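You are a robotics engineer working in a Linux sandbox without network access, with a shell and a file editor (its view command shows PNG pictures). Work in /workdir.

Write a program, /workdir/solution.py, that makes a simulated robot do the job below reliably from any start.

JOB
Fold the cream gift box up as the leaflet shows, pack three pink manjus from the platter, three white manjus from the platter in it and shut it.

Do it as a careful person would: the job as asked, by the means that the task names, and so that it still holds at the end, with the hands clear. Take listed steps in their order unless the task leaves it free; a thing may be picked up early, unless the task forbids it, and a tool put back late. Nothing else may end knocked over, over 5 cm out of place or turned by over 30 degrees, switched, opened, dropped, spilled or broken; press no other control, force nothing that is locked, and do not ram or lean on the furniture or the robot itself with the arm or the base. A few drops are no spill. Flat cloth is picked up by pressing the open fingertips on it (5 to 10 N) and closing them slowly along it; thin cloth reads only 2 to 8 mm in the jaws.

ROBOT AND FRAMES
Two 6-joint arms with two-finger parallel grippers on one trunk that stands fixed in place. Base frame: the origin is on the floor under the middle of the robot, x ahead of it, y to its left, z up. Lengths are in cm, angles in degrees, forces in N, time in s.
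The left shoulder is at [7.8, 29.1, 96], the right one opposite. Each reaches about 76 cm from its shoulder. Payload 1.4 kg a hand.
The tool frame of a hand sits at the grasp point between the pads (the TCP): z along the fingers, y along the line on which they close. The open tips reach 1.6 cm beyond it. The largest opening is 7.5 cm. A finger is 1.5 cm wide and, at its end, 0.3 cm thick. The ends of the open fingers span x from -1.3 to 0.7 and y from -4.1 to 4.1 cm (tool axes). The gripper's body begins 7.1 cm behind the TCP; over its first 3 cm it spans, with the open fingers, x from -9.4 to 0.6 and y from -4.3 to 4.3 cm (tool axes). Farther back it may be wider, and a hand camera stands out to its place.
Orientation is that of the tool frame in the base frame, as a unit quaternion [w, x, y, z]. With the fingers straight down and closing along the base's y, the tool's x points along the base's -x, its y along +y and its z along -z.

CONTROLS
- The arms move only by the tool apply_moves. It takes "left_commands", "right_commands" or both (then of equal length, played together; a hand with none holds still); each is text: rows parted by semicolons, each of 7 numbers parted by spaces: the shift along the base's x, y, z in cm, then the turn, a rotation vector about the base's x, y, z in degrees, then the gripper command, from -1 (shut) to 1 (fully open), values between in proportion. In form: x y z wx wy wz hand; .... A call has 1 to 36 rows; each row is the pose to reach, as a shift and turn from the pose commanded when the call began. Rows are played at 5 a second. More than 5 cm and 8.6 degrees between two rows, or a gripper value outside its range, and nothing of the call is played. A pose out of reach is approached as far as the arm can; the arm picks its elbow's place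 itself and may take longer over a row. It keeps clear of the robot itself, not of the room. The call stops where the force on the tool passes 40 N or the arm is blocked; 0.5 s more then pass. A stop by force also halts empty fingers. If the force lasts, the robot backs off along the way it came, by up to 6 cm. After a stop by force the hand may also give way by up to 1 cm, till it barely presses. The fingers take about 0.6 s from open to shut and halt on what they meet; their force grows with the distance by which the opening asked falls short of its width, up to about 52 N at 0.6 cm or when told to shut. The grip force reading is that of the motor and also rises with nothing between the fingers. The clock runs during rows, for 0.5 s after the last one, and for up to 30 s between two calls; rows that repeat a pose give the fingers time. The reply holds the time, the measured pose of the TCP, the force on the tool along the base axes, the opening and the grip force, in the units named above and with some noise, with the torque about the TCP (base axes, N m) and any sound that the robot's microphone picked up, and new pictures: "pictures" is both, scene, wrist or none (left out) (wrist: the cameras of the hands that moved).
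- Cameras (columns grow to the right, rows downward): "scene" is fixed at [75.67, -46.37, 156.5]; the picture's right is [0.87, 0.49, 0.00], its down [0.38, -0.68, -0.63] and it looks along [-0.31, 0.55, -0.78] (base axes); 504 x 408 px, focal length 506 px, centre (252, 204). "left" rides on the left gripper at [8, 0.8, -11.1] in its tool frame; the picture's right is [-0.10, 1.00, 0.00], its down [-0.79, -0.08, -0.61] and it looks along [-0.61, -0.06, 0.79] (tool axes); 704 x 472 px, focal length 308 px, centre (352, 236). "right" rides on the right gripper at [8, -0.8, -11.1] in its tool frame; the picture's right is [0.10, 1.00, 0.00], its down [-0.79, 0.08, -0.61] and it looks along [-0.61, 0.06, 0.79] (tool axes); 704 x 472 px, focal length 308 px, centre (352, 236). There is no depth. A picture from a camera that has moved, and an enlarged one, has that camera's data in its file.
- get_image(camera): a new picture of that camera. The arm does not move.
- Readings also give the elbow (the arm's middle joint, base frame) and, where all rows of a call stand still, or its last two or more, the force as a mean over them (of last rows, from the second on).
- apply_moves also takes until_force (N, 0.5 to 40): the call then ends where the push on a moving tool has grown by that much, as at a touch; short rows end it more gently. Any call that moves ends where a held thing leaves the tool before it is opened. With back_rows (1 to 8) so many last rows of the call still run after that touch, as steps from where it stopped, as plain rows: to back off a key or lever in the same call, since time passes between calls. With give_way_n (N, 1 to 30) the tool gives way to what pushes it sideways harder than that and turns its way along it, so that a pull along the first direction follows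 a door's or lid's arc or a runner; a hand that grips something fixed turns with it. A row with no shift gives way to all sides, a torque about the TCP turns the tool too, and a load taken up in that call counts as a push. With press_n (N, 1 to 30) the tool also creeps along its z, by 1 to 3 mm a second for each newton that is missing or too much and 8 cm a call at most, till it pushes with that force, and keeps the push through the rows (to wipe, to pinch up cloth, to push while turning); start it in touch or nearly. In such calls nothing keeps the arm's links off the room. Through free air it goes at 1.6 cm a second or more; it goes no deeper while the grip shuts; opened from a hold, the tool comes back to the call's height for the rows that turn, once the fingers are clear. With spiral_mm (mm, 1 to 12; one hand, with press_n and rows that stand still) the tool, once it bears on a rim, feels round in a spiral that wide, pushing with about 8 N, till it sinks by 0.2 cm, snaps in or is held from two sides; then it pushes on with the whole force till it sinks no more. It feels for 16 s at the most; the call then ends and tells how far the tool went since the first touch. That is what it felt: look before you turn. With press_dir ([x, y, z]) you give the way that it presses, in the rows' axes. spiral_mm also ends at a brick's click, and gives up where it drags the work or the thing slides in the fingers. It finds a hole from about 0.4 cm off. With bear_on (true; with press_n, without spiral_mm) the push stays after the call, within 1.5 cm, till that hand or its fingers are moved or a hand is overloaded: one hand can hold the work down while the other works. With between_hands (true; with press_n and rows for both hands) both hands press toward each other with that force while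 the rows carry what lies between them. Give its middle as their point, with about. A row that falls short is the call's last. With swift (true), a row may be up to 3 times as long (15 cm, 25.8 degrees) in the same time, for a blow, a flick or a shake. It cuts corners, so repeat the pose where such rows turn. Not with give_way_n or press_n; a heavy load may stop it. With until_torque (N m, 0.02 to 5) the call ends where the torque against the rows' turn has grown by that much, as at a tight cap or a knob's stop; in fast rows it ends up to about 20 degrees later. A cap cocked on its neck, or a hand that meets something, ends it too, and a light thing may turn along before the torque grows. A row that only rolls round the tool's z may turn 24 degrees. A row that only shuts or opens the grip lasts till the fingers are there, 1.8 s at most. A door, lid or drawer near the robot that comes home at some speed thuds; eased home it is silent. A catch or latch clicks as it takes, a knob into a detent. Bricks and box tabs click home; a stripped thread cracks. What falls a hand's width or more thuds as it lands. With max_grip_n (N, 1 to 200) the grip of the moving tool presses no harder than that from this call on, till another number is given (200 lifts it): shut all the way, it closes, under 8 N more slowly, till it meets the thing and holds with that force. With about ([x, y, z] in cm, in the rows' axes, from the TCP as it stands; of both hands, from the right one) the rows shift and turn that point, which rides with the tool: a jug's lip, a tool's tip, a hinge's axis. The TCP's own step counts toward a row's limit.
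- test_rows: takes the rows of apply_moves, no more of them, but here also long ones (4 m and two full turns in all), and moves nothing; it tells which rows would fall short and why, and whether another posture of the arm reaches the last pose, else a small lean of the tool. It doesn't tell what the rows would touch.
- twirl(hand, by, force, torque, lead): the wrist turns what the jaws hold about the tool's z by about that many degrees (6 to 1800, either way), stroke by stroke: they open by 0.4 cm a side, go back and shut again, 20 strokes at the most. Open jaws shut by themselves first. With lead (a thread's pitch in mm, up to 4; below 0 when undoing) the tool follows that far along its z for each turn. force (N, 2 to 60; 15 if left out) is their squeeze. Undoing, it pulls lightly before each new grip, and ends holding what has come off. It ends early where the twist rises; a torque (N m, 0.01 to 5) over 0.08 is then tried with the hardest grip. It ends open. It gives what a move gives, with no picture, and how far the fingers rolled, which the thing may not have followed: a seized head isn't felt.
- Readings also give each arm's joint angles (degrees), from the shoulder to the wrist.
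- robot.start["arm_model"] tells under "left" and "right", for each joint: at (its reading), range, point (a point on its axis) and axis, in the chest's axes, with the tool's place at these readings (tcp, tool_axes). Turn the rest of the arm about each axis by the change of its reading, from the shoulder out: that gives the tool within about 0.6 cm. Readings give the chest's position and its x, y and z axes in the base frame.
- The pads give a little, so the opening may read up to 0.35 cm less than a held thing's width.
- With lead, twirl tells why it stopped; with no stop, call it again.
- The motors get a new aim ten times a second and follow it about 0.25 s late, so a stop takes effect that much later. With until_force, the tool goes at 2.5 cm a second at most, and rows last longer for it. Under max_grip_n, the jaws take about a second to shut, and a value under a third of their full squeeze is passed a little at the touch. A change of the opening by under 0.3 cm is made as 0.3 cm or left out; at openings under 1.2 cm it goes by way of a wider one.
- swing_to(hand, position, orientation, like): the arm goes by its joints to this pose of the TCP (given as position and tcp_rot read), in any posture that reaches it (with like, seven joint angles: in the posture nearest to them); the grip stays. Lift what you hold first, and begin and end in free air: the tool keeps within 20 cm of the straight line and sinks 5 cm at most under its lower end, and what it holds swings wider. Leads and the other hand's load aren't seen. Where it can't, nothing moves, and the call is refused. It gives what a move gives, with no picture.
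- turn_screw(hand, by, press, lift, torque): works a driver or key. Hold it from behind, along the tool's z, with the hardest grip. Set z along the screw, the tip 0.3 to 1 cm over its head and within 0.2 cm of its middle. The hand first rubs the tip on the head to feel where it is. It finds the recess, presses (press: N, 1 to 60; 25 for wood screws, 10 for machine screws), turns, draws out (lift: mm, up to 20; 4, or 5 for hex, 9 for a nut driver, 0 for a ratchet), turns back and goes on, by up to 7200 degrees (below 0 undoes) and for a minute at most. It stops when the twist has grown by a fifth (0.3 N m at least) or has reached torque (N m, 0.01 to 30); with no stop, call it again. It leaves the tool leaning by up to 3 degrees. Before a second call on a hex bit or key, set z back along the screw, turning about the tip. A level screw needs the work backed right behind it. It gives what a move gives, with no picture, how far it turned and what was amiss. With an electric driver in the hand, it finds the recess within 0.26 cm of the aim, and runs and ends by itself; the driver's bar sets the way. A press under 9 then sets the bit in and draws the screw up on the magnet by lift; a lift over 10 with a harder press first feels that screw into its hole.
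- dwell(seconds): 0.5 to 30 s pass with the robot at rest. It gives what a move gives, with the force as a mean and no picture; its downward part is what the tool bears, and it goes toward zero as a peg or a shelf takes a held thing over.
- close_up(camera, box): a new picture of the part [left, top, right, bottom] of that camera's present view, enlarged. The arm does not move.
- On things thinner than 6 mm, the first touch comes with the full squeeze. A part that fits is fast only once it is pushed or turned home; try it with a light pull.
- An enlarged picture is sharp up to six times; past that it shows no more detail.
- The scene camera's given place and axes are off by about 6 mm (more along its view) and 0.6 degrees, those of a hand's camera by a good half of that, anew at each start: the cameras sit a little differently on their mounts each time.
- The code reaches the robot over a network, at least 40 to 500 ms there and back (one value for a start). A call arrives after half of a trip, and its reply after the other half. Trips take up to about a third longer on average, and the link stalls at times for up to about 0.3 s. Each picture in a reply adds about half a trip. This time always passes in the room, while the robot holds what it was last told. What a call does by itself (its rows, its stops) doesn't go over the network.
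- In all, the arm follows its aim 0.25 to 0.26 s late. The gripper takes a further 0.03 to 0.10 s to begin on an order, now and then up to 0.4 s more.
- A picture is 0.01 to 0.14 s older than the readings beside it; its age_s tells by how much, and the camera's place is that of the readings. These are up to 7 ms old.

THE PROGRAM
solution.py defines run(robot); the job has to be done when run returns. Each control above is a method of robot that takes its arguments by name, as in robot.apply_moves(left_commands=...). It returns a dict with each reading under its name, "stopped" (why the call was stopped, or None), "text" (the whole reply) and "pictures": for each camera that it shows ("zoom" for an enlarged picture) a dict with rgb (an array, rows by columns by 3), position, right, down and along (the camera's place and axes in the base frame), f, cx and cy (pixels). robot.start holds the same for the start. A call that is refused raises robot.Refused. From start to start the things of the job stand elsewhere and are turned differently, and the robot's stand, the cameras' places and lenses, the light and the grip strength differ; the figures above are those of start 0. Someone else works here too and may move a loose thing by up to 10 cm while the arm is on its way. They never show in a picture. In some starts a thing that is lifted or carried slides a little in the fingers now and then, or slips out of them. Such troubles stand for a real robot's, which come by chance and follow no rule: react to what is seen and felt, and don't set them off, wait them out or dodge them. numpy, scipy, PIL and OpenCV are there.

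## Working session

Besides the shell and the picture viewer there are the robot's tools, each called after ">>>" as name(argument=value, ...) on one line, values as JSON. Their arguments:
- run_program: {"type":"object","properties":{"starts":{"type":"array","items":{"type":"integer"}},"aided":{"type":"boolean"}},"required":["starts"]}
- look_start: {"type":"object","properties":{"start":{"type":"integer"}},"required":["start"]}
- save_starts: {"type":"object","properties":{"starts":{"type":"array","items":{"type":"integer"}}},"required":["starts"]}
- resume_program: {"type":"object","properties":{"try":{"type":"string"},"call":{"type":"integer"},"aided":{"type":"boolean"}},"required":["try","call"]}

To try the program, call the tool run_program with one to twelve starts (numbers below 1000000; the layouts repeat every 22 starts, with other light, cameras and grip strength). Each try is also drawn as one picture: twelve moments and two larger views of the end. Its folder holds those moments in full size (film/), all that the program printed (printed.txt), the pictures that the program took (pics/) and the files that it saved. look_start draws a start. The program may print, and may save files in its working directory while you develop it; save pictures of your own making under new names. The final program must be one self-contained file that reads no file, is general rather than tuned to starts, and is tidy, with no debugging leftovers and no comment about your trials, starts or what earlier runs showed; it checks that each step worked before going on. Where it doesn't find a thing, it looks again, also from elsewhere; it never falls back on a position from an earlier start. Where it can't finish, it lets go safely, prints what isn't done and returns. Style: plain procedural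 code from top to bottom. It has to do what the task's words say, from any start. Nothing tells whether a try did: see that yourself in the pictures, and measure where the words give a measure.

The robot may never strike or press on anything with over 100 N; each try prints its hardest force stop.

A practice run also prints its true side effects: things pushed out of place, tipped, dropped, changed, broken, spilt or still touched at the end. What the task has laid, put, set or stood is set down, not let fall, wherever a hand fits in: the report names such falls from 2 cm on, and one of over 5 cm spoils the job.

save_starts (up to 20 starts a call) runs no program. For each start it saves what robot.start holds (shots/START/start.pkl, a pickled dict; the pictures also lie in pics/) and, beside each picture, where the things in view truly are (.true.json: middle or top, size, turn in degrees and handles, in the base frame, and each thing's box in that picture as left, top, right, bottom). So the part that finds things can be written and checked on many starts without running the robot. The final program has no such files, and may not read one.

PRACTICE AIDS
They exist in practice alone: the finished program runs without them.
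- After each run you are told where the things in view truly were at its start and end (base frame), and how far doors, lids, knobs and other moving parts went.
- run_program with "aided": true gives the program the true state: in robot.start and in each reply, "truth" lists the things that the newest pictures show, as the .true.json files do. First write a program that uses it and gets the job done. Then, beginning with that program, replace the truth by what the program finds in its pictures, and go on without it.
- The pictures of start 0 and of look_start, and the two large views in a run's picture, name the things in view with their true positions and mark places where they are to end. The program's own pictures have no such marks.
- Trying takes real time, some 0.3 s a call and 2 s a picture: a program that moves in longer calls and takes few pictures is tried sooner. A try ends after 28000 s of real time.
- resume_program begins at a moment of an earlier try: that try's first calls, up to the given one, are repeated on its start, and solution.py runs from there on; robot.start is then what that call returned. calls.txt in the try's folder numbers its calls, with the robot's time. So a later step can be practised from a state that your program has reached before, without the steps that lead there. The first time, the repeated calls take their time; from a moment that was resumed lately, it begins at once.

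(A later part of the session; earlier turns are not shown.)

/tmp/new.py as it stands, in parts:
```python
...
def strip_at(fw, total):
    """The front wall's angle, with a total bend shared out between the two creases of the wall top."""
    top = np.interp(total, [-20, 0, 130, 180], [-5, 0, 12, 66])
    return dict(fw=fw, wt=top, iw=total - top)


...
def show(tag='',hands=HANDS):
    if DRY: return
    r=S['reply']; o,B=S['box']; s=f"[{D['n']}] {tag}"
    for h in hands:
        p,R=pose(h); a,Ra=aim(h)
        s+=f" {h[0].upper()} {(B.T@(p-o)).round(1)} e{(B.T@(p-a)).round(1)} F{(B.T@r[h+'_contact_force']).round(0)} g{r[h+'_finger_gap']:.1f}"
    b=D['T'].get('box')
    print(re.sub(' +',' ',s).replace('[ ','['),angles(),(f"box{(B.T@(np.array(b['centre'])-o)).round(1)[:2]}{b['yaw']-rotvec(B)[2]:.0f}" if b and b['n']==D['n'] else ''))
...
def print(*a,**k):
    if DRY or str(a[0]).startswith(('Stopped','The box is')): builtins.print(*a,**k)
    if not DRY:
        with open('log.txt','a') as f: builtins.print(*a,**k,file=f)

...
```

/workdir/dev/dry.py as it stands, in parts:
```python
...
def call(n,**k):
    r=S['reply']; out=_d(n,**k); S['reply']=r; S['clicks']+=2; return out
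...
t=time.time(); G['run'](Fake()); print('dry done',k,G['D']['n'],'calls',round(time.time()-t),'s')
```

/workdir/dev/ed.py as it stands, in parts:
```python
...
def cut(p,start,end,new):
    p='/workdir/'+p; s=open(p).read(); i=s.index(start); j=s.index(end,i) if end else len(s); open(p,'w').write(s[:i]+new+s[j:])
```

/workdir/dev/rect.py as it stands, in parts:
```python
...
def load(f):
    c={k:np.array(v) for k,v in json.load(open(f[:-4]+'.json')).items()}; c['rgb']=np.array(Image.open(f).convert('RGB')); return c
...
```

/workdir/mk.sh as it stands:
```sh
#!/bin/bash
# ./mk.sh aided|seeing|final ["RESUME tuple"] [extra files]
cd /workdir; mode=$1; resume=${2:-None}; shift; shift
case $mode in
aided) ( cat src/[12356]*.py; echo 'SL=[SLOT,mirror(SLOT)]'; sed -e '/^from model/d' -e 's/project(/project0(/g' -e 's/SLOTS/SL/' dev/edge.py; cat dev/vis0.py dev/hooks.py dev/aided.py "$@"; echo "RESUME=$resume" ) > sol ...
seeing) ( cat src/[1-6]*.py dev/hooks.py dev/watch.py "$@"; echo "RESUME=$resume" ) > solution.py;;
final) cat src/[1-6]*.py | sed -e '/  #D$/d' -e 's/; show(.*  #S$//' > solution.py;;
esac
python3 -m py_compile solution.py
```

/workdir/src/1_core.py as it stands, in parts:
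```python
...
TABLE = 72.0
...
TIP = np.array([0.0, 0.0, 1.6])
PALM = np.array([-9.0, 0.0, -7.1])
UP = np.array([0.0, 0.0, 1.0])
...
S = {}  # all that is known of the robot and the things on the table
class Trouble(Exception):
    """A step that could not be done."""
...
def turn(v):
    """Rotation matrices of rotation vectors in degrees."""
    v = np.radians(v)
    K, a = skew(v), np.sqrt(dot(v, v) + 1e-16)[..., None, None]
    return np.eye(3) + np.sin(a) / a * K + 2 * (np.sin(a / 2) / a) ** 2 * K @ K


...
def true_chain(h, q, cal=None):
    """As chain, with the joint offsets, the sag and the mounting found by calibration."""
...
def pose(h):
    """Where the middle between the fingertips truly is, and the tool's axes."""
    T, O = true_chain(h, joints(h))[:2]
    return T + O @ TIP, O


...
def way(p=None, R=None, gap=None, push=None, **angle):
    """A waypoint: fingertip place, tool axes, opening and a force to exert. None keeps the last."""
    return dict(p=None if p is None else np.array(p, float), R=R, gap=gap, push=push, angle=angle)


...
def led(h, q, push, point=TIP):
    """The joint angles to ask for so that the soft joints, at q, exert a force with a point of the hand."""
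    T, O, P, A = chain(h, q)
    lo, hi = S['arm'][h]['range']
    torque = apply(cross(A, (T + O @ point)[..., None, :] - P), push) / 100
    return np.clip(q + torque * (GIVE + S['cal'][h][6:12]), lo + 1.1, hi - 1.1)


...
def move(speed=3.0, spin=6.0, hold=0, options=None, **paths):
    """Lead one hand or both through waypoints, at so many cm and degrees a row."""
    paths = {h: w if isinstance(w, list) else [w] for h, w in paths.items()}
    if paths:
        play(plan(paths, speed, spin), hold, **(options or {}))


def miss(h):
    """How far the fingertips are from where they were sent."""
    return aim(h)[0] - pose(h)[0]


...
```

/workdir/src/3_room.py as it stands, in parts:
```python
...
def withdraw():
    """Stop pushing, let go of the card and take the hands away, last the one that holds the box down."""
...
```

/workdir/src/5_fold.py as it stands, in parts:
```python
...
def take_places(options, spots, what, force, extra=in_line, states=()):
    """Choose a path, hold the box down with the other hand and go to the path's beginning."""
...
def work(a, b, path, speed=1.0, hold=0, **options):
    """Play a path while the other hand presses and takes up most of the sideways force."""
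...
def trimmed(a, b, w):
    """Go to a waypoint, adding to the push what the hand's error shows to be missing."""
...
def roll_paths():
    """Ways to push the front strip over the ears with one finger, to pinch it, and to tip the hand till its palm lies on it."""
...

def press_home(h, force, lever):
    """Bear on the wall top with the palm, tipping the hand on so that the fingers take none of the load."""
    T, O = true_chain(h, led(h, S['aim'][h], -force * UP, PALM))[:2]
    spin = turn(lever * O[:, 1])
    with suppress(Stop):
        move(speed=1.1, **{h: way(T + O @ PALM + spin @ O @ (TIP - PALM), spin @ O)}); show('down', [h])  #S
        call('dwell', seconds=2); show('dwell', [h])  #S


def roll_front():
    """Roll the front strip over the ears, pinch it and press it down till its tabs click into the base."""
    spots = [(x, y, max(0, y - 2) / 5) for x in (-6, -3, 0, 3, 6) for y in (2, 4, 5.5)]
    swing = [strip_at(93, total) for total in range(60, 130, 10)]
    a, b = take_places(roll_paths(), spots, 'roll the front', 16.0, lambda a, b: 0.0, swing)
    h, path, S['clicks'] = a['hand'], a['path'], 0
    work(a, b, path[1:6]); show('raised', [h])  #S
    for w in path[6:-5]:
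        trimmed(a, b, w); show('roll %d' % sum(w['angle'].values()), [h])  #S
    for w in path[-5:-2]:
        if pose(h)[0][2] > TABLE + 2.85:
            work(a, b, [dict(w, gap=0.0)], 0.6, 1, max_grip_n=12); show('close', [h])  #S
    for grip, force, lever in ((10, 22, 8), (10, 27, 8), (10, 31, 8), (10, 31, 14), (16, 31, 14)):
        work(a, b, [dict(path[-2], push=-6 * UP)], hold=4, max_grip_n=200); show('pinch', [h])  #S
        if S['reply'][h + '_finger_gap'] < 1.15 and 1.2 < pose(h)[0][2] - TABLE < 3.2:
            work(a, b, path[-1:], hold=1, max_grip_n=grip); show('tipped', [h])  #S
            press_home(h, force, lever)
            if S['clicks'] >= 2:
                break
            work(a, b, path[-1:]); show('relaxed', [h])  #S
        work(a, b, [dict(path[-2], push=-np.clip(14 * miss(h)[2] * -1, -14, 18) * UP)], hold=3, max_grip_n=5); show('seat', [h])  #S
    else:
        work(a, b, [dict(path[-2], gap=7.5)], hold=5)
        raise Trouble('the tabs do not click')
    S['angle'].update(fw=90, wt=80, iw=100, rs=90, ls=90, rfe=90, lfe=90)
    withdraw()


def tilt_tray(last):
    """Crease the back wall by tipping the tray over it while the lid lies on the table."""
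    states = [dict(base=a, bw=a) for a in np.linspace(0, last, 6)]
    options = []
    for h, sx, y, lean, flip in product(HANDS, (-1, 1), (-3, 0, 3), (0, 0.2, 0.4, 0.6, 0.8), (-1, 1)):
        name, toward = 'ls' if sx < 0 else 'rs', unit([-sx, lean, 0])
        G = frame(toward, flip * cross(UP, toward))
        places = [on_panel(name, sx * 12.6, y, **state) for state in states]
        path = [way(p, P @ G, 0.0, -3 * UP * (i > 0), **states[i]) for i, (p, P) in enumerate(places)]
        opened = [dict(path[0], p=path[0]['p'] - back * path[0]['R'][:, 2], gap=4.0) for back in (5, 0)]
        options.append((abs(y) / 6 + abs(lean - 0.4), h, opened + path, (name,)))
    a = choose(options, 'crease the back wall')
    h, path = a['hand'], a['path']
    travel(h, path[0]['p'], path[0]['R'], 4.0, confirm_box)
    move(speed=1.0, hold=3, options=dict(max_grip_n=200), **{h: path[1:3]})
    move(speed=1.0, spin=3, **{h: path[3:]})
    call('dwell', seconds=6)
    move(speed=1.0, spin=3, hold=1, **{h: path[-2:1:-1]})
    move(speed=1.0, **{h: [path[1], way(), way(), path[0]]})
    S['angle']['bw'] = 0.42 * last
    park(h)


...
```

```bash
cd /workdir; cat > /tmp/e.py <<'EOF'
from ed import *
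cut('src/5_fold.py', 'def press_home(', 'def tilt_tray(', '''def press_home(h, force, lever):
    """Bear on the wall top with the palm, tipping the hand on so that the fingers take none of the load."""
    T, O = true_chain(h, led(h, S['aim'][h], -force * UP, PALM))[:2]
    spin = turn(lever * O[:, 1])
    move(speed=1.4, **{h: way(T + O @ PALM + spin @ O @ (TIP - PALM), spin @ O)}); show('down', [h])  #S
    call('dwell', seconds=2); show('dwell', [h])  #S


def roll_front():
    """Roll the front strip over the ears, pinch it and press it down till its tabs click into the base."""
    spots = [(x, y, max(0, y - 2) / 5) for x in (-6, -3, 0, 3, 6) for y in (2, 4, 5.5)]
    swing = [strip_at(93, total) for total in range(60, 130, 10)]
    a, b = take_places(roll_paths(), spots, 'roll the front', 16.0, lambda a, b: 0.0, swing)
    h, (*path, upright, tipped), S['clicks'] = a['hand'], a['path'], 0
    work(a, b, path[1:6]); show('raised', [h])  #S
    for w in path[6:-3]:
        trimmed(a, b, w); show('roll %d' % sum(w['angle'].values()), [h])  #S
    for w in path[-3:]:
        if pose(h)[0][2] > TABLE + 2.85:
            work(a, b, [dict(w, gap=0.0)], 0.6, 1, max_grip_n=12); show('close', [h])  #S
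    for grip, force, lever in ((10, 27, 8), (10, 31, 8), (10, 31, 14), (16, 33, 14), (6, 33, 8)):
        with suppress(Stop):
            work(a, b, [dict(upright, push=-6 * UP)], hold=4, max_grip_n=200); show('pinch', [h])  #S
        if S['reply'][h + '_finger_gap'] < 1.15 and 1.2 < pose(h)[0][2] - TABLE < 3.2:
            with suppress(Stop):
                work(a, b, [tipped], hold=1, max_grip_n=grip); show('tipped', [h])  #S
                press_home(h, force, lever)
            if S['clicks'] >= 2:
                break
            work(a, b, [tipped]); show('relaxed', [h])  #S
        with suppress(Stop):
            work(a, b, [dict(upright, push=np.clip(14 * miss(h)[2], -18, 14) * UP)], hold=3, max_grip_n=5); show('seat', [h])  #S
    else:
        work(a, b, [dict(upright, gap=7.5)], hold=5)
        raise Trouble('the tabs do not click')
    S['angle'].update(fw=90, wt=80, iw=100, rs=90, ls=90, rfe=90, lfe=90)
    withdraw()


''')
EOF
cd dev; cat ed.py; PYTHONPATH=. python3 /tmp/e.py; cd ..; grep -n 'def tilt_tray' src/5_fold.py; ./mk.sh seeing; cat dev/dry.py; grep -v '   @\|food' runs/075_start20/log.txt | cut -c1-200 | head -50
```

```text
def edit(p,*pairs):
    p='/workdir/'+p; s=open(p).read()
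    for a,b in zip(pairs[::2],pairs[1::2]):
        assert a in s,(p,a[:60]); s=s.replace(a,b)
    open(p,'w').write(s)
def cut(p,start,end,new):
    p='/workdir/'+p; s=open(p).read(); i=s.index(start); j=s.index(end,i) if end else len(s); open(p,'w').write(s[:i]+new+s[j:])
434:def tilt_tray(last):
"""dry run: python3 dry.py start [why]  (solution.py with a perfect kinematic robot)"""
import sys,os,pickle,json,numpy as np,time
os.makedirs('/tmp/dry',exist_ok=True); os.chdir('/tmp/dry')
G={'DRY':True,'WHYALL':len(sys.argv)>2}; exec(compile(open('/workdir/solution.py').read(),'solution.py','exec'),G); S=G['S']
k=int(sys.argv[1]) if len(sys.argv)>1 else 0
st=pickle.load(open(f'/workdir/shots/{k}/start.pkl','rb'))
st['truth']=json.load(open(f'/workdir/shots/{k}/pics/000_scene.true.json'))['things']
class Fake:
    start=st; Refused=RuntimeError
    def __getattr__(s,n): return lambda **k: dict({a:b for a,b in st.items() if a!='truth'},text='',stopped=None)
_play=G['play']
def play(rows,hold=0,**o):
    _play(rows,hold,**o); r=S['reply']=dict(S['reply'])
    for h in G['HANDS']:
        r[h+'_joint angles']=list(np.insert(S['aim'][h],2,0)); r[h+'_finger_gap']=S['grip'][h] or (4.4 if S['angle'].get('bw',0)>10 else 0.9)
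G['play']=play; G['joints']=lambda h:S['aim'][h]
_d=G['call']
def call(n,**k):
    r=S['reply']; out=_d(n,**k); S['reply']=r; S['clicks']+=2; return out
G['call']=call
t=time.time(); G['run'](Fake()); print('dry done',k,G['D']['n'],'calls',round(time.time()-t),'s')
   calibrated 0.53 0.9 [0.98 1.   0.94 0.97 0.97 1.   0.97 0.9  0.99 0.94]
 = [45] look u4.1 v44.4 -33 q0.90 e[0. 0.] -0
 > fold the left side l c0.5 robot1.2 p[-13. 6. 3.] z[0.1 0. ] r c3.1 table2.5 p[6. 5. 0.] z[-0.4 0.7] ap1.8
   # 51 stopped in row 14 (right hand): the arm was blocked; the commanded pose is now the measured one
Trying to raise a side: the move ended early: stopped in row 14 (right hand): the arm was blocked; the commanded pose is now the measured one
   reset right [ 0.64 -0.03  0.33]
 = [58] look u4.1 v44.4 -33 q0.90 e[0. 0.] -0 rs-0 ls-0
 > fold the right side l c2.3 rs6.1 p[13. -2. 3.] z[-0.1 -0.1] r c0.6 robot0.2 p[-3. -5. 0.] z[-0.1 0.4] ap0.7
Trying to raise a side: the left hand is held up
 = [76] look u4.2 v44.3 -33 q0.90 e[-0.1 0.1] -0 rs-0 ls-0
 > fold the left side l c0.8 robot1.2 p[-13. 6. 3.] z[0.1 0. ] r c2.0 rs2.2 p[6. 2. 0.] z[-0.2 0.6] ap1.0
   # 83 stopped in row 11 (right hand): the arm was blocked (hand on something outside); the commanded pose is now the measured one
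Trying to raise a side: the move ended early: stopped in row 11 (right hand): the arm was blocked (hand on something outside); the commanded pose is now the measured one
   reset left [-0.31 -0.32 -0.5 ]
   reset right [ 0.62 -0.1   0.28]
 = [94] look u4.1 v43.5 -33 q0.90 e[0. 0.] 0 rs-0 ls1
 > fold the right side l c2.0 rs7.0 p[13. -2. 3.] z[-0.1 -0. ] r c1.3 robot-0.0 p[-6. -5. 0.] z[-0.1 0.6] ap0.7
   # 100 right hand out of reach, approached as far as the arm can: row 13 (row 13: the arm would meet the robot's body; short by 0.7 cm and 1.0 degrees)
   # 101 right hand out of reach, approached as far as the arm can: row 1 (row 1: the arm would meet the robot's body; short by 1.8 cm and 3.0 degrees)
Trying to raise a side: the move ended early: out of reach
 = [106] look u4.0 v43.7 -34 q0.90 e[-0. 0.1] -0 rs-0 ls1
 > fold the left side l c0.6 robot0.8 p[-13. 6. 3.] z[0.1 -0. ] r c2.7 robot2.4 p[6. 5. 0.] z[-0. 0.7] ap2.9
   # 112 stopped in row 15 (right hand): the arm was blocked (hand on something outside); the commanded pose is now the measured one
Trying to raise a side: the move ended early: stopped in row 15 (right hand): the arm was blocked (hand on something outside); the commanded pose is now the measured one
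   reset right [0.31 0.07 0.02]
 = [119] look u3.9 v43.2 -34 q0.90 e[0. 0.1] 0 rs-0 ls1
```

```bash
cd /workdir; cat src/4_see.py
```

```text
# ---------------------------------------------------------------- pictures

def project(view, points):
    d = (points - view['eye']) @ view['axes']
    return view['f'] * d[..., :2] / np.maximum(d[..., 2:], 1) + view['centre']


def given(picture):
    """The camera's axes and place as the robot tells them."""
    axes = np.c_[picture['right'], picture['down'], picture['along']]
    return Rotation.from_matrix(axes).as_matrix(), np.array(picture['position'], float)


def view_of(picture, axes, eye):
    """A picture with its camera, the tones of its red and blue, and a mask of what the robot leaves free."""
    rgb = picture['rgb']
    tone = cv2.GaussianBlur(np.log(rgb[..., ::2] + np.float32(20)), (0, 0), 0.8)
    return dict(rgb=rgb, tone=tone, free=np.ones(rgb.shape[:2], np.uint8), axes=axes, eye=eye,
                size=np.array(rgb.shape[1::-1]), f=picture['f'], centre=np.array([picture['cx'], picture['cy']]) - 0.5)


def scale_at(view, point):
    """Pixels to a cm."""
    return view['f'] / np.maximum((point - view['eye']) @ view['axes'][:, 2], 1)


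def scene_view(points=None, margin=3.0):
    """A new view of the scene camera, enlarged round the points if there are any."""
    if points is None:
        picture = call('get_image', camera='scene')['pictures']['scene']
    else:
        size, pixels = S['scene']['size'], project(S['scene'], points)
        low, high = np.clip([pixels.min(0), pixels.max(0)], 0, size)
        half = size * np.clip(np.max(((high - low) / 2 + margin * scale_at(S['scene'], points[0])) / size), 0.14, 0.5)
        middle = np.clip((low + high) / 2, half, size - half)
        picture = call('close_up', camera='scene', box=[int(v) for v in (*(middle - half), *(middle + half))])['pictures']['zoom']
    return masked(view_of(picture, S['scene']['axes'], S['scene']['eye']))


def masked(view):
    """Leave out of a view what the crossbar and the arms may hide."""
    free = np.ones_like(view['free'])
    corners = project(view, BAR[0] + (BAR[1] + 0.7) * list(product((-1, 1), repeat=3)))
    cv2.fillConvexPoly(free, cv2.convexHull(corners.astype(np.int32)), 0)
    for h in HANDS:
        shoulder, elbow = true_chain(h, joints(h))[2][1:3]
        centres = np.r_[balls(h, joints(h), S['reply'][h + '_finger_gap']), np.linspace(shoulder, elbow, 6)]
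        for centre, radius in zip(centres, np.r_[RADII, [4.5] * 6]):
            if (centre - view['eye']) @ view['axes'][:, 2] > 10:
                x, y = project(view, centre)
                cv2.circle(free, (int(x), int(y)), int((1.1 * radius + 0.7) * scale_at(view, centre)), 0, -1)
    return dict(view, free=free)


def sample(view, layer, points):
    """A layer of the view at the pixels that show the points; zero outside the picture."""
    pixels = project(view, points).astype(np.float32)
    return cv2.remap(view[layer], pixels.reshape(-1, pixels.shape[-2], 2), None, cv2.INTER_NEAREST).astype(float)


def hand_view(h):
    """A new view of a hand's camera, without its dark fingers."""
    picture = call('get_image', camera=h)['pictures'][h]
    view = view_of(picture, *camera_pose(h, joints(h)))
    dark = cv2.morphologyEx((view['rgb'].max(2) < 95).astype(np.uint8), cv2.MORPH_OPEN, np.ones((9, 9)))
    return dict(view, free=1 - cv2.dilate(dark, np.ones((7, 7))), picture=picture, joints=joints(h))


# ---------------------------------------------------------------- matching outlines

def edge_maps(view, reach):
    """For eight directions: how much more of an edge runs within reach of each pixel than round about."""
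    gx, gy = (cv2.Sobel(view['tone'], -1, *order) / 8 for order in ((1, 0), (0, 1)))
    disc = cv2.getStructuringElement(cv2.MORPH_ELLIPSE, (2 * int(0.7 * reach) + 1,) * 2)
    maps = []
    for c, s in turn(np.outer(np.arange(8) * 22.5, UP))[:, :2, 0].tolist():
        clear = np.maximum(((c * gx + s * gy) ** 2 - 4 * (c * gy - s * gx) ** 2).sum(-1), 0)
        clear = cv2.GaussianBlur(clear / (clear + 0.03 ** 2) * view['free'], (0, 0), 0.8)
        near = cv2.GaussianBlur(cv2.dilate(clear, disc), (0, 0), 0.5 * reach)
        maps.append((near - 0.15 - 0.7 * cv2.blur(near, (int(20 + 6 * reach),) * 2)) * view['free'])
    return np.pad(maps, ((0, 0), (1, 1), (1, 1)))


def support(view, maps, points, steps, shifts=np.zeros((1, 3))):
    """The length of an outline, in cm, that the picture bears out less what it denies, for each shift of it."""
    run = project(view, points + steps) - project(view, points)
    direction = np.round(np.arctan2(run[:, 0], -run[:, 1]) * 8 / np.pi).astype(int) % 8
    pixels = np.clip(project(view, points + shifts[:, None]) + 1.5, 0, np.array(maps.shape[:0:-1]) - 1).astype(int)
    return maps[direction, pixels[..., 1], pixels[..., 0]] @ (np.hypot(*run.T) / scale_at(view, points))


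def grid(span, step):
    marks = step * np.arange(-round(span / step), round(span / step) + 1)
    return np.array([(x, y, 0) for x in marks for y in marks])


def locate(view, outline, place, span, swing, step):
    """The place and axes, within span and swing of those given, at which an outline fits the picture best."""
    maps, shifts, found = edge_maps(view, max(1.5, step * scale_at(view, place[0]))), grid(span, step), []
    for yaw in 4 * step * np.arange(-round(swing / 4 / step), round(swing / 4 / step) + 1):
        axes = turn(yaw * UP) @ place[1]
        scores = support(view, maps, *outline((place[0], axes)), shifts)
        found.append((scores.max(), (place[0] + shifts[scores.argmax()], axes)))
    return max(found, key=lambda o: o[0])[1]


def refine(view, drawn, spread, ranges):
    """Fit unknowns to the nearest edges; returns them, and the share of the outline in sight that fits.

    drawn(x) gives pixels on the outline, pixels a step further along it, whether the picture has to darken
    to the right of it, and whether it is in sight."""
    x = np.zeros(len(spread))
    for reach in ranges:
        pixels, ahead, darkens, shown = drawn(x)
        shown = shown & np.all((pixels > 2) & (pixels < view['size'] - 3), 1)
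        shown[shown] = view['free'][tuple(pixels[shown].astype(int).T[::-1])]
        if shown.sum() < 8:
            return x, 0.0
        pixels, run = pixels[shown], (ahead - pixels)[shown]
        normal, offsets = unit(run[:, ::-1] * [-1, 1] + 1e-9), np.arange(-reach - 1, reach + 1.1, 0.5)
        line = (pixels[:, None] + offsets[:, None] * normal[:, None]).astype(np.float32)
        tone = cv2.remap(view['tone'], line, None, cv2.INTER_LINEAR, borderMode=cv2.BORDER_REPLICATE)
        fall = tone[:, :-2] - tone[:, 2:]
        slope = np.where(darkens[shown, None], fall @ [0.4, 1.0], np.hypot(fall[..., 0], fall[..., 1]))
        slope = slope * cv2.remap(view['free'], line, None, cv2.INTER_NEAREST)[:, 1:-1]
        before, here, after = slope[:, :-2], slope[:, 1:-1], slope[:, 2:]
        peaks = here * (here > before) * (here >= after) * (here > 0.025)
        rank = peaks / (peaks + 0.1) * np.exp(-0.5 * (offsets[2:-2] / reach) ** 2)
        pick = np.arange(len(pixels)), rank.argmax(1)
        error = offsets[2:-2][pick[1]] + 0.25 * (after - before)[pick] / np.maximum(2 * here - before - after, 1e-6)[pick]
        error = np.where(rank[pick] > 0, error, 99)
        J = np.stack([dot(drawn(x + 0.02 * d)[0][shown] - pixels, normal) / 0.02 for d in np.diag(spread)], 1)
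        noise, change = max(0.5, reach / 4), np.zeros(len(x))
        for _ in range(6):
            weight = rank[pick] / (1 + ((error - J @ change) / noise) ** 2) / (3 * noise) ** 2
            change = np.linalg.solve(J.T @ (weight[:, None] * J) + np.eye(len(x)), J.T @ (weight * error) - x / spread)
        x = x + change * spread
    return x, np.mean(np.abs(error - J @ change) < 1.2)


def shifted(place, x):
    return place[0] + [x[0], x[1], 0], turn(x[2] * UP) @ place[1]


def along_outline(corners, step=0.6):
    """Points spread along a polygon's sides, and the steps between them, anticlockwise."""
    corners = np.array(corners, float)
    if cv2.contourArea(corners.astype(np.float32), oriented=True) < 0:
        corners = corners[::-1]
    for a, b in zip(corners, np.roll(corners, -1, 0)):
        count = int(round(np.linalg.norm(b - a) / step))
        for i in range(count):
            yield np.r_[a + (b - a) * (i + 0.5) / count, 0], np.r_[(b - a) / count, 0]


# ---------------------------------------------------------------- seeing the box

@lru_cache(maxsize=None)
def card():
    """The blank as a raster of panel numbers, and points on the outline of both faces of each panel."""
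    y, x = np.mgrid[-20:33:0.05, -17:17:0.05]
    sheet, rows = np.full(x.shape, 255, np.uint8), []
    for i, (*_, corners) in enumerate(PANELS.values()):
        cv2.fillPoly(sheet, [np.round((np.array(corners) + [17, 20]) * 20).astype(np.int32)], i)
    outlines = [(i, 1, v[3]) for i, v in enumerate(PANELS.values())] + [(0, -1, SLOT), (0, -1, mirror(SLOT))]
    for (i, sense, corners), face in product(outlines, (1, -1)):
        for point, step in along_outline(corners):
            outward = sense * unit(cross(step, UP))
            beyond = panel_at(sheet, point + 0.08 * outward)
            crease = max(i, beyond) if beyond != 255 and sense > 0 else 0
            rows.append((i, face, point + 0.15 * (1 + face) * UP, face * sense * step, outward, crease))
    return (sheet, *map(np.array, zip(*rows)))


def panel_at(sheet, points):
    cells = np.clip((points[..., :2] + [17.025, 20.025]) * 20, 0, np.array(sheet.shape[::-1]) - 1).astype(int)
    return sheet[cells[..., 1], cells[..., 0]]


def box_edges(view, box, angles, without=()):
    """Points and steps on the card's edges; which of them border on a dark cut face, and which are in sight."""
    sheet, owner, face, flat, steps, outward, crease = card()
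    R, t = map(np.array, zip(*panel_poses(angles).values()))
    eye = apply(R.swapaxes(1, 2), (view['eye'] - box[0]) @ box[1] - t)
    points, sight = apply(R[owner], flat) + t[owner], unit(eye[owner] - flat)
    there = np.array([name not in without for name in PANELS])
    bent = np.array([abs(angles.get(name, 0)) > 35 and name not in without for name in PANELS])
    facing, cut = sight[:, 2] * face > 0, (0.3 * dot(sight, outward) * scale_at(view, box[0]) > 1.0) & (crease == 0)
    shown = there[owner] & np.where(crease > 0, facing & (face < 0) & bent[crease], facing | cut)
    for i in np.flatnonzero(there & ((t[:, 2] != 0) | (R[:, 2, 2] < 1))):
        local = (points[shown] - t[i]) @ R[i]
        f = (0.15 - local[:, 2:]) / (eye[i, 2] - local[:, 2:] + 1e-9)
        hit = panel_at(sheet, local + f * (eye[i] - local)) == i
        shown[shown] = ~(hit & (f[:, 0] > 0.003) & (f[:, 0] < 1) & (owner[shown] != i))
    lying = (points[:, 2] < 0.5) & (crease == 0) & (owner > 0)
    return box[0] + points @ box[1].T, apply((box[1] @ R)[owner], steps), cut | lying, shown


def box_outline(view, box, angles, without=()):
    """The edges in sight, each counted once."""
    points, steps, _, shown = box_edges(view, box, angles, without)
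    return points[shown], steps[shown]


def draw(view, points, steps, darkens, shown):
    return project(view, points), project(view, points + steps), darkens, shown


def family(names):
    """The panels named and all that hang on them."""
    found = set(names)
    for name, (parent, *_) in PANELS.items():
        if parent in found:
            found.add(name)
    return found


def bent(angles, name, value):
    """The angles with one crease changed; the two creases of the wall top count as one."""
    return {**angles, **(strip_at(angles.get('fw', 0), value) if name == 'wt' else {name: value})}


def find_creases(view, maps, box, angles, names, trust):
    """Try the whole swing of each crease named, from the base outward, keeping the likeliest few."""
    best, names = [(0.0, angles)], [name for name in PANELS if name in names and name != 'iw']
    for i, name in enumerate(names):
        step, last = (1.5 if name in ('fw', 'bw', 'l') else 3), (186 if name == 'wt' else 150 if name[-1] == 'e' else 120)
        values, found = np.arange(-15 if name[-1] == 'e' else -3, last, step), []
        expected = angles.get(name, 0) + (name == 'wt') * angles.get('iw', 0)
        doubts = trust * np.interp(np.abs(values - expected), [3, 12, 40, 180], [0, 0.5, 1, 1.3])
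        for doubt, so_far in best:
            trials = [bent(so_far, name, value) for value in values]
            scores = np.array([support(view, maps, *box_outline(view, box, trial, family(names[i + 1:])))[0] for trial in trials])
            scores = np.r_[-999, scores - doubts - doubt, -999]
            peaks = np.flatnonzero((scores[1:-1] > scores[:-2]) & (scores[1:-1] >= scores[2:]))
            found += [(scores[k + 1], doubt + doubts[k], trials[k]) for k in peaks]
        best = [o[1:] for o in sorted(found, key=lambda o: -o[0])[:3]]
    return best[0][1]


def fit_box(view, box, angles, loose):
    """The box's place and the angles of the loose creases, fitted closely, and how well they fit."""
    def state(x):
        return shifted(box, x), {**angles, **{name: angles.get(name, 0) + v for name, v in zip(loose, x[3:])}}

    spread = np.r_[0.5, 0.5, 2, [4.0] * len(loose)]
    x, fit = refine(view, lambda x: draw(view, *box_edges(view, *state(x))), spread, (5, 3, 2, 2))
    return (*state(x), fit)


def read_box(view, box, creases):
    """What a view shows of the box, when the given creases have been worked on."""
    angles, moved = S['angle'], family(creases)
    box = locate(view, lambda place: box_outline(view, place, angles, moved), box, 2.5, 7, 0.25)
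    maps = edge_maps(view, 0.2 * scale_at(view, box[0]))
    angles = find_creases(view, maps, box, angles, creases, 1.0)
    loose = [name for name in PANELS if name in creases or abs(angles.get(name, 0)) > 3]
    for name in loose:
        angles = find_creases(view, maps, box, angles, [name], 1.0 if name in creases else 4.0)
    return fit_box(view, box, angles, loose)


def corners_of(box, angles=None):
    """All corners of the card, were the box at the given place."""
    poses = panel_poses(S['angle'] if angles is None else angles)
    corners = np.concatenate([np.c_[PANELS[k][3], np.zeros(len(PANELS[k][3]))] @ R.T + t for k, (R, t) in poses.items()])
    return box[0] + corners @ box[1].T


def glance(box, creases):
    """Read the box from a view that has room for it also with the given creases flat."""
    view = scene_view(np.r_[corners_of(box), corners_of(box, {**S['angle'], **dict.fromkeys(creases, 0)})])
    seen('look', view, creases, read_box(view, box, creases), box)  #D
    return read_box(view, box, creases)


def look(*creases):
    """Find the box and the angles of its creases anew: where it should be, else round about; and then the food."""
    found = []
    for attempt, enough in enumerate((0.7, 0.6, 0.55, 0.45)):
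        if attempt > 1:
            park(*HANDS, aside=attempt - 2.0)
        box = S['box']
        if attempt:
            view = scene_view()
< truncated lines 288-310 >
...it, that the box is still where it was seen."""
    view = scene_view(corners_of(S['box']))
    outline = box_outline(view, S['box'], S['angle'])
    box, _, fit = fit_box(view, S['box'], S['angle'], [])
    seen('confirm', view, (), (box, S['angle'], fit), S['box'])  #D
    if sample(view, 'free', outline[0]).sum() > 60 and (fit < 0.45 or np.abs(corners_of(box) - corners_of(S['box'])).max() > 0.7):
        raise Trouble('the box has been moved')


# ---------------------------------------------------------------- seeing the platter and the manjus
PLATTER = np.array([6.9, 10.9, 0.4])
MANJU = np.array([(1.9, -1.4), (2.1, -1.1), (2.24, -0.75), (2.3, -0.35), (2.28, 0), (2.17, 0.35), (1.95, 0.7),
                  (1.6, 1.0), (1.15, 1.23), (0.6, 1.37), (0, 1.4)])


def in_box(point):
    x, y, z = (point - S['box'][0]) @ S['box'][1]
    return abs(x) < 10 and abs(y) < 7.5 and z < 5


def pinkness(rgb):
    return (rgb[..., 0] + rgb[..., 2] - 2 * rgb[..., 1]) / (rgb.sum(-1) + 30)


def platter_edges(view, place, grown=(0, 0)):
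    """The platter's outline: its foot on the camera's side and its top on the others."""
    points, steps = map(np.array, zip(*along_outline(PLATTER[:2] * [(1, 1), (-1, 1), (-1, -1), (1, -1)])))
    points, steps = points * (1 + np.r_[grown, 0] / PLATTER) @ place[1].T, steps @ place[1].T
    far = dot(cross(steps, UP), view['eye'] - place[0] - points) < 0
    return place[0] + points + np.outer(far, 2 * PLATTER[2] * UP), -steps


def find_platter(view, place, span, swing):
    place = locate(view, lambda place: platter_edges(view, place), place, span, swing, 0.5)
    every = np.ones(len(platter_edges(view, place)[0]), bool)
    x, fit = refine(view, lambda x: draw(view, *platter_edges(view, shifted(place, x), x[3:]), every, every),
                    np.array([0.5, 0.5, 2, 0.3, 0.3]), (8, 5, 3, 2))
    if fit > 0.5:
        centre, axes = shifted(place, x)
        S['things']['platter'] = centre + PLATTER[2] * UP, axes, PLATTER + np.r_[x[3:], 0]
    return fit > 0.5


def manju_edges(view, centre):
    """The outline of a manju as the camera sees it."""
    axes = frame(centre - view['eye'], view['axes'][:, 0])
    around = turn(np.outer(np.arange(0, 360, 9), UP))[..., 0] @ axes.T
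    level = np.hypot(around[:, 0], around[:, 1]) + 1e-6
    radius, height = MANJU[np.argmax(np.c_[level, around[:, 2]] @ MANJU.T, 1)].T
    return centre + around * [1, 1, 0] * (radius / level)[:, None] + np.outer(height, UP), 0.35 * cross(around, axes[:, 2])


def resting(view, point):
    """Where on the line of sight through a point a manju's middle is when it lies on what is there."""
    def at(height):
        return point + (view['eye'] - point) * (TABLE + height + 1.4 - point[2]) / (view['eye'] - point)[2]

    centre, axes, half = S['things']['platter']
    if np.all(np.abs((at(0.8) - centre) @ axes)[:2] < half[:2] + 0.5):
        return at(0.8)
    return at(0.3 if panel_at(card()[0], (at(0.3) - S['box'][0]) @ S['box'][1]) != 255 else 0)


def find_manjus(view, centre, span):
    """The manjus that a view shows round a point, the clearest first."""
    maps, found = edge_maps(view, max(1.5, 0.2 * scale_at(view, centre))), []
    tile = min(span, 4)
    shifts = grid(tile, 0.2)
    middles = centre + grid(2 * tile * np.ceil((span - tile) / tile / 2), 2 * tile)
    scores = np.concatenate([support(view, maps, *manju_edges(view, middle), shifts) for middle in middles])
    places = (middles[:, None] + shifts).reshape(-1, 3)
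    while scores.max() > 4.0:
        place, score = places[scores.argmax()], scores.max()
        scores = scores * (np.linalg.norm(places - place, axis=1) > 3)
        top = sample(view, 'rgb', place + 0.3 * UP + grid(0.9, 0.3))[0]
        colour, upper = np.median(top, 0), manju_edges(view, place)[0][:, 2] > place[2] - 0.9
        pink = pinkness(colour) > 0.035
        if colour[2] > (0.55 if pink else 0.7) * colour[0] > 55 and top[:, 1].std() < 0.15 * colour[1]:
            x, fit = refine(view, lambda x: draw(view, *manju_edges(view, place + [*x, 0]), upper & False, upper),
                            np.array([0.5, 0.5]), (5, 3, 2))
            found.append(dict(colour='pink' if pink else 'white', at=resting(view, place + [*x, 0])))
            found[-1].update(score=score, rgb=colour, fit=fit)  #D
    return found


def match_manjus(found):
    """Give each manju that isn't packed the nearest one seen of its colour."""
    taken = [m['at'] for m in S['manjus'] if m['packed'] or m['seen']]
    pairs = [(np.linalg.norm(m['at'] - f['at']), m, f) for m in S['manjus'] for f in found if m['colour'] == f['colour']]
    for _, manju, sighting in sorted(pairs, key=lambda o: o[0]):
        if not (manju['packed'] or manju['seen']) and all(np.linalg.norm(sighting['at'] - p) > 3.5 for p in taken):
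            manju.update(at=sighting['at'], seen=True)
            taken.append(manju['at'])
    return all(m['packed'] or m['seen'] for m in S['manjus'])


def look_at_food():
    """Find the platter and the manjus that aren't packed: first on it, then in the box, then round about."""
    for manju in S['manjus']:
        manju['seen'] = False
    for span in (1, 13):
        centre, axes, _ = S['things']['platter']
        view = scene_view(centre + grid(10 + span, 10 + span), 0)
        if find_platter(view, (centre - PLATTER[2] * UP, axes), span + 1, 3 * span):
            break
    centre = S['things']['platter'][0] + 1.8 * UP
    found = find_manjus(view, centre, 12)
    seen_food(view, found)  #D
    if not match_manjus(found):
        around = sorted(centre + grid(20, 20), key=lambda p: np.linalg.norm(p - S['box'][0]))
        for centre in [W(0, 0, 1.7)] + [p for p in around if (p @ BEARING)[1] < S['back'] - 10]:
            view = scene_view(centre + grid(11, 11), 0)
            found = find_manjus(view, centre, 12)
            seen_food(view, found)  #D
            if match_manjus(found):
                break


def sight_manju(h, manju):
    """Where the camera of a hand that stands over a manju sees it."""
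    view = hand_view(h)
    view['free'][:] = 1
    found = find_manjus(view, manju['at'], 2.0)
    seen_food(view, found, h)  #D
    if not found or found[0]['colour'] != manju['colour']:
        raise Trouble('the manju is not where it was')
    return found[0]['at']


# ---------------------------------------------------------------- finding the things and calibrating
FINGERTIPS = np.array([[0.58, -3.96, 1.58], [0.58, 3.96, 1.58]])
STANCES = [(10, 0, 0, 0), (30, 20, 45, -4), (45, 0, 0, 3), (30, -20, -45, 0), (20, 10, -10, 5),
           (38, -10, 20, -3), (15, -15, 30, 2), (25, 15, -30, -2)]


def fit_camera(view, box, doubt=1.0, tries=1):
    """The view with its camera so placed that it shows the flat blank at the given place; and how well it fits."""
    def moved(x):
        return dict(view, axes=turn((first + x)[:3]) @ view['axes'], eye=view['eye'] + (first + x)[3:])

    edges, spread, found = box_edges(view, box, {}), np.repeat([doubt, doubt ** 0.5], 3), []
    ranges = [reach for reach in (45, 30, 30, 20, 20, 12, 12, 8, 5, 3, 2, 2) if reach < 12 * doubt]
    for attempt in range(tries):
        first = S['dice'].normal(size=6) * spread * 0.7 * (attempt > 0)
        x, fit = refine(view, lambda x: draw(moved(x), *edges), spread, ranges)
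        found.append((moved(x), fit))
        if fit > 0.9:
            break
    return max(found, key=lambda o: o[1])


def over_blank(h, pitch, side, roll, shift):
    """A free pose from which the hand's camera looks at the blank."""
    options = []
    for back, across in product(range(-12, 29, 4), (-6, 0, 6)):
        target = W(shift + across, -2, 0) - back * radial(h, W(0, 0, 0))
        R = tool(h, target, pitch, side, roll)
        sight, camera = R @ [-0.35, 0, 0.93], R @ [8, 0, -12.7]
        p = target + sight * (10 + camera[2]) / sight[2] - camera
        options.append((np.hypot(back, across) / 10, h, [way(p, R, 7.5)], ()))
    return [o['path'][0] for o in ranked(options, enough=3.0) if o['room'] > 2][:1]


def note_mount(h, picture):
    """Add to what is known of where the camera is meant to sit on the hand."""
    axes, eye = given(picture)
    T, O = chain(h, np.array(S['reply'][h + '_joint angles'])[JOINTS])[:2]
    S['mounts'][h].append(np.r_[rotvec(O.T @ axes), (eye - T) @ O])
    mean = np.mean(S['mounts'][h], 0)
    S['mount'][h] = turn(mean[:3]), mean[3:]


def views_of_blank(h):
    """Pictures of the flat blank from several postures, each with its camera's true place in the box frame."""
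    views, (o, B) = [], S['box']
    for stance in STANCES:
        for w in over_blank(h, *stance) if len(views) < 5 else ():
            travel(h, w['p'], w['R'], 7.5)
            move(hold=1, **{h: way()})
            view = hand_view(h)
            note_mount(h, view.pop('picture'))
            view, fit = fit_camera(view, S['box'], 4.0, tries=12)
            D.setdefault('cal', []).append(dict(view, tone=0, box=(o, B), fit=fit))  #D
            if fit > 0.8:
                views.append(dict(view, axes=B.T @ view['axes'], eye=(view['eye'] - o) @ B))
    park(h)
    return views


def fingertip_pixel(red, guess):
    x0, y0 = int(guess[0]) - 25, int(guess[1]) - 25
    patch = cv2.GaussianBlur(red.astype(np.float32), (0, 0), 0.7)[y0:y0 + 60, x0:x0 + 50]
    low, high = np.percentile(patch[45:], 15), np.median(patch[:8])
    dark = np.clip((high - patch) / (high - low), 0, 1)
    labels = cv2.connectedComponents(cv2.morphologyEx((dark > 0.5).astype(np.uint8), cv2.MORPH_OPEN, np.ones((3, 3))))[1]
    ys, xs = np.nonzero(labels == np.bincount(labels[-1], labels[-1] > 0).argmax())
    top = ys.min()
    column = xs[ys <= top + 2].mean()
    profile = map_coordinates(dark, [np.arange(top - 3, top + 3), np.full(6, column)], order=1)
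    return np.array([x0 + column, y0 + top + 2.5 - np.clip(profile / max(profile[-1], 0.1), 0, 1).sum()])


def calibrate(views):
    """Fit both arms' errors and the blank's place to the hands' views; returns the place and the typical misfit."""
    def tips(h, cal):
        R, t = S['mount'][h]
        return project(dict(views[h][0], axes=turn(cal[21:24]) @ R, eye=t + cal[24:27]), FINGERTIPS)

    def unknowns(x):
        return shifted(S['box'], x[:3]), dict(zip(HANDS, CAL_MEAN + x[3:].reshape(2, -1) * CAL_SPREAD))

    def errors(x):
        (o, B), cal = unknowns(x)
        found = [x]
        for h in HANDS:
            found.append((tips(h, cal[h]) - fingers[h]).ravel() / 0.5)
            for view in views[h]:
                axes, eye = camera_pose(h, view['joints'], cal[h])
                found.append(rotvec(axes @ (B @ view['axes']).T) / 0.15)
                found.append((eye + 22 * axes[:, 2] - o - B @ (view['eye'] + 22 * view['axes'][:, 2])) / 0.05)
        return np.concatenate(found)

    reds = {h: np.max([view['rgb'][..., 0] for view in views[h]], 0) for h in HANDS}
    fingers = {h: np.array([fingertip_pixel(reds[h], guess) for guess in tips(h, CAL_MEAN)]) for h in HANDS}
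    fit = least_squares(errors, np.zeros(3 + 2 * len(CAL_MEAN)), loss='soft_l1', f_scale=2.5, max_nfev=20)
    box, S['cal'] = unknowns(fit.x)
    return box, np.sqrt(np.mean(fit.fun[len(fit.x):] ** 2))


def find_blank(aside):
    """The flat blank's place by the scene camera, and an enlarged view of it."""
    park(*HANDS, aside=aside)
    view = scene_view()
    box = locate(view, lambda place: [v[::3] for v in box_outline(view, place, {})],
                 (np.array([42.0, 10.0, TABLE]), BEARING), 28, 90, 0.7)
    view = scene_view(corners_of(box))
    box = read_box(view, box, ())[0]
    if fit_camera(view, box)[1] < 0.6:
        raise Trouble('the blank is not to be seen')
    return box, view


def find_food():
    """Find the platter, beginning at what is pink, and the manjus on it."""
    view, points = scene_view(), np.array([50, 0, TABLE + 2.5]) + grid(45, 0.7)
    rgb = sample(view, 'rgb', points)[0]
    pink = points[(pinkness(rgb) > 0.06) & (rgb[:, 2] > 0.95 * rgb[:, 1]) & (rgb[:, 0] > 120)]
    if not len(pink) or not find_platter(view, (np.median(pink, 0) - 2.5 * UP, BEARING), 12, 90):
        raise Trouble('the platter is not to be seen')
    centre = S['things']['platter'][0] + 1.8 * UP
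    view = scene_view(centre + grid(11, 11), 0)
    found = find_manjus(view, centre, 12)
    seen_food(view, found)  #D
    S['manjus'] = []
    for colour in ('pink', 'white'):
        S['manjus'] += [dict(m, seen=True, packed=False) for m in found if m['colour'] == colour][:3]
    if len(S['manjus']) < 6:
        raise Trouble('the manjus are not all to be seen')


def find_bounds():
    """Note how far the box may go: back to the leaflet that leans behind the blank, and forward to the table's edge."""
    u, v, _ = (corners_of(S['box']) @ BEARING).T
    S['back'] = v.max()
    axes = BEARING @ turn([-15, 0, 0])
    S['things']['leaflet'] = BEARING @ [u.mean(), v.max() + 1.5, TABLE] + 20 * axes[:, 1], axes, np.array([40, 20, 32.0])
    view, ahead = scene_view(), v.min() - np.arange(1, 20, 0.5)
    strips = np.array([[(x, y, TABLE) for x in u.mean() + np.arange(40)] for y in ahead]) @ BEARING.T
    change = np.abs(sample(view, 'tone', strips[2:]) - sample(view, 'tone', strips[:-2])).max(-1)
    edge = np.flatnonzero(np.median(change, 1) > 0.15)
    S['front'] = ahead[edge[0] + 1] if len(edge) else v.min()


def survey():
    """Find the things, and measure the errors of the arms and the cameras on the flat blank."""
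    pictures = S['robot'].start['pictures']
    camera = view_of(pictures['scene'], *given(pictures['scene']))
    S['mounts'] = {h: [] for h in HANDS}
    for h in HANDS:
        note_mount(h, pictures[h])
    for attempt in range(4):
        S['scene'] = {key: camera[key] for key in ('axes', 'eye', 'size', 'f', 'centre')}
        try:
            S['box'] = find_blank(attempt % 2)[0]
            find_food()
            find_bounds()
            views = {h: views_of_blank(h) for h in HANDS}
            (o, B), view = find_blank(attempt % 2)
            if np.abs(corners_of((o, B)) - corners_of(S['box'])).max() > 0.8 or min(map(len, views.values())) < 4:
                raise Trouble('the hands have too few good views of the blank')
            S['box'], misfit = calibrate(views)
            spin = S['box'][1] @ B.T
            view = dict(view, axes=spin @ view['axes'], eye=S['box'][0] + spin @ (view['eye'] - o))
            view, fit = fit_camera(view, S['box'])
            print('   calibrated', round(misfit, 2), round(fit, 2), np.round([v['fit'] for v in D['cal']], 2)); dump('cal', D.pop('cal'))  #D
            if misfit < 2 and fit > 0.6:
                S['scene'].update(axes=view['axes'], eye=view['eye'])
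                find_food()
                find_bounds()
                look()  #D
                return
        except Trouble as trouble:
            print('Looking round: %s' % trouble)
            withdraw()
    raise Trouble('the things could not be found and measured')
```

```bash
cd /workdir; cat > /tmp/l.py <<'EOF'
import json,numpy as np
B=np.array([[1,1],[-1,1]])/2**.5
for k in range(22):
    T=json.load(open(f'shots/{k}/pics/000_scene.true.json'))['things']
    if k==0: print([t['name'] for t in T][:30]); 
    b=[t for t in T if t['name']=='cream gift box'][0]; M=[t for t in T if 'manju' in t['name']]
    uv=np.array(b['centre'][:2])@B; m=np.array([t['centre'][:2] for t in M])
    dr=np.linalg.norm(m-[6,-30],axis=1); dl=np.linalg.norm(m-[6,30],axis=1); d=np.minimum(dr,dl)
    print(k,uv.round(1),round(b['yaw']),'platter',(m.mean(0)@B).round(1),' '.join(f"{t['name'][0]}{x:.0f}" for t,x in sorted(zip(M,d),key=lambda o:-o[1])))
EOF
python3 /tmp/l.py; cat dev/t6.py | head -50
```

```text
['cream gift box', 'pink manju', 'cream gift box inside', 'pink manju', 'pink manju', 'white manju', 'white manju', 'white manju', 'cream gift box left front ear', 'cream gift box front wall', 'cream gift box wall top', 'cream gift box left side', 'cream gift box inner wall', 'cream gift box right front ear', 'cream gift box left back ear', 'cream gift box back wall']
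0 [17.7 40. ] -46 platter [48.  37.5] w68 p64 w61 p58 w54 p50
1 [14.4 39.1] -50 platter [43.  37.5] w66 p59 w59 p56 w51 p49
2 [22.  39.2] -40 platter [53.  37.5] w70 p67 w63 p59 w56 p52
3 [18.4 43.8] -45 platter [48.  42.5] w72 p66 w65 p62 w58 p55
4 [ 9.3 39.5] -49 platter [43.  37.5] w66 p59 w59 p56 w51 p49
5 [20.7 38.4] -42 platter [53.  37.5] w70 p67 w63 p59 w56 p52
6 [ 6.3 39.2] -54 platter [38.  37.5] w62 w57 p55 p52 w50 p47
7 [10.  37.8] -45 platter [38.  37.5] w62 w57 p55 p52 w50 p47
8 [22.9 39.5] -50 platter [53.  37.5] w70 p67 w63 p59 w56 p52
9 [14.6 38.2] -44 platter [43.  37.5] w66 p59 w59 p56 w51 p49
10 [16.5 39.2] -50 platter [48.  37.5] w68 p64 w61 p58 w54 p50
11 [13.4 39.7] -45 platter [43.  37.5] w66 p59 w59 p56 w51 p49
12 [14.4 39.6] -44 platter [43.  37.5] w66 p59 w59 p56 w51 p49
13 [15.7 38.3] -45 platter [43.  37.5] w66 p59 w59 p56 w51 p49
14 [20.  37.7] -45 platter [48.  37.5] w68 p64 w61 p58 w54 p50
15 [17.3 39.2] -39 platter [48.  37.5] w68 p64 w61 p58 w54 p50
16 [21.1 40.1] -60 platter [53.  37.5] w70 p67 w63 p59 w56 p52
17 [20.5 38.5] -48 platter [48.  37.5] w68 p64 w61 p58 w54 p50
18 [11.  51.1] -43 platter [43.  47.5] w71 w68 p63 w61 p60 p58
19 [21.4 38.5] -45 platter [48.  37.5] w68 p64 w61 p58 w54 p50
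20 [ 5.2 45. ] -33 platter [38.  42.5] w64 w61 p57 w54 p54 p52
21 [ 7.8 45. ] -56 platter [38.  42.5] w64 w61 p57 w54 p54 p52
"""t6.py start : which hands/costs the planner finds for ops at several work poses"""
import sys,re
src=open('/workdir/dev/dry.py').read().replace("t=time.time(); G['run']","#")
args=sys.argv[2:]; sys.argv=sys.argv[:2]; exec(src)
import builtins
G['begin'](Fake()); G['note'](st); _p=G['print']; G['print']=lambda *a,**k:None; G['survey']()
class Got(Exception): pass
def dbg(what,*o): raise Got(' '.join(f"{a['hand'][0]}{a['cost']:.1f}/{a['room']:.1f}" for a in o)+' ap%.1f'%G['apart'](o[0]['balls'],o[1]['balls'][:,-3:]).min())
G['debug']=dbg
base=dict(ls=82,rs=84); ears=dict(base,lfe=92,rfe=92,lbe=95,rbe=95)
ops0=[('rf2',dict(base,rfe=56),lambda:G['fold_ear']('rfe',150)),('rf3',dict(base,rfe=80),lambda:G['fold_ear']('rfe',156)),('rb2',dict(base,rbe=58),lambda:G['fold_ear']('rbe',160)),('lb2',dict(base,lbe=80),lambda:G['fold_ear']('lbe',160)),('lf2',dict(base,lfe=62),lambda:G['fold_ear']('lfe',150)),('lfe',base,lambda:G['fold_ear']('lfe',150)),('rfe',dict(base,lfe=92),lambda:G['fold_ear']('rfe',150)),('lbe',dict(base,lfe=92,rfe=92),lambda:G['fold_ear']('lbe',154)),('rbe',dict(ears,rbe=0),lambda:G['fold_ear']('rbe',154)),
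 ('nl',dict(ears,ls=72),lambda:G['fold_up']('ls',94)),('nr',dict(ears,rs=75),lambda:G['fold_up']('rs',94)),('lift',ears,G['lift_front']),('raise',dict(ears,fw=12),G['raise_front']),('roll',dict(ears,fw=26,wt=3,iw=53),G['roll_front'])]
import os
ops=[o for o in ops0 if o[0] in os.environ.get('OPS',o[0])]
for a in args:
    u,v=map(float,a.split(',')); out=''
    for name,ang,f in ops:
        S['box']=G['BEARING']@[u,v,72],G['BEARING']; S['angle']=dict(ang)
        try: f()
        except Got as g: out+=f' {name}:{g};'
        except G['Trouble'] as g: out+=f' {name}:NONE;'
    print(a,out)
```

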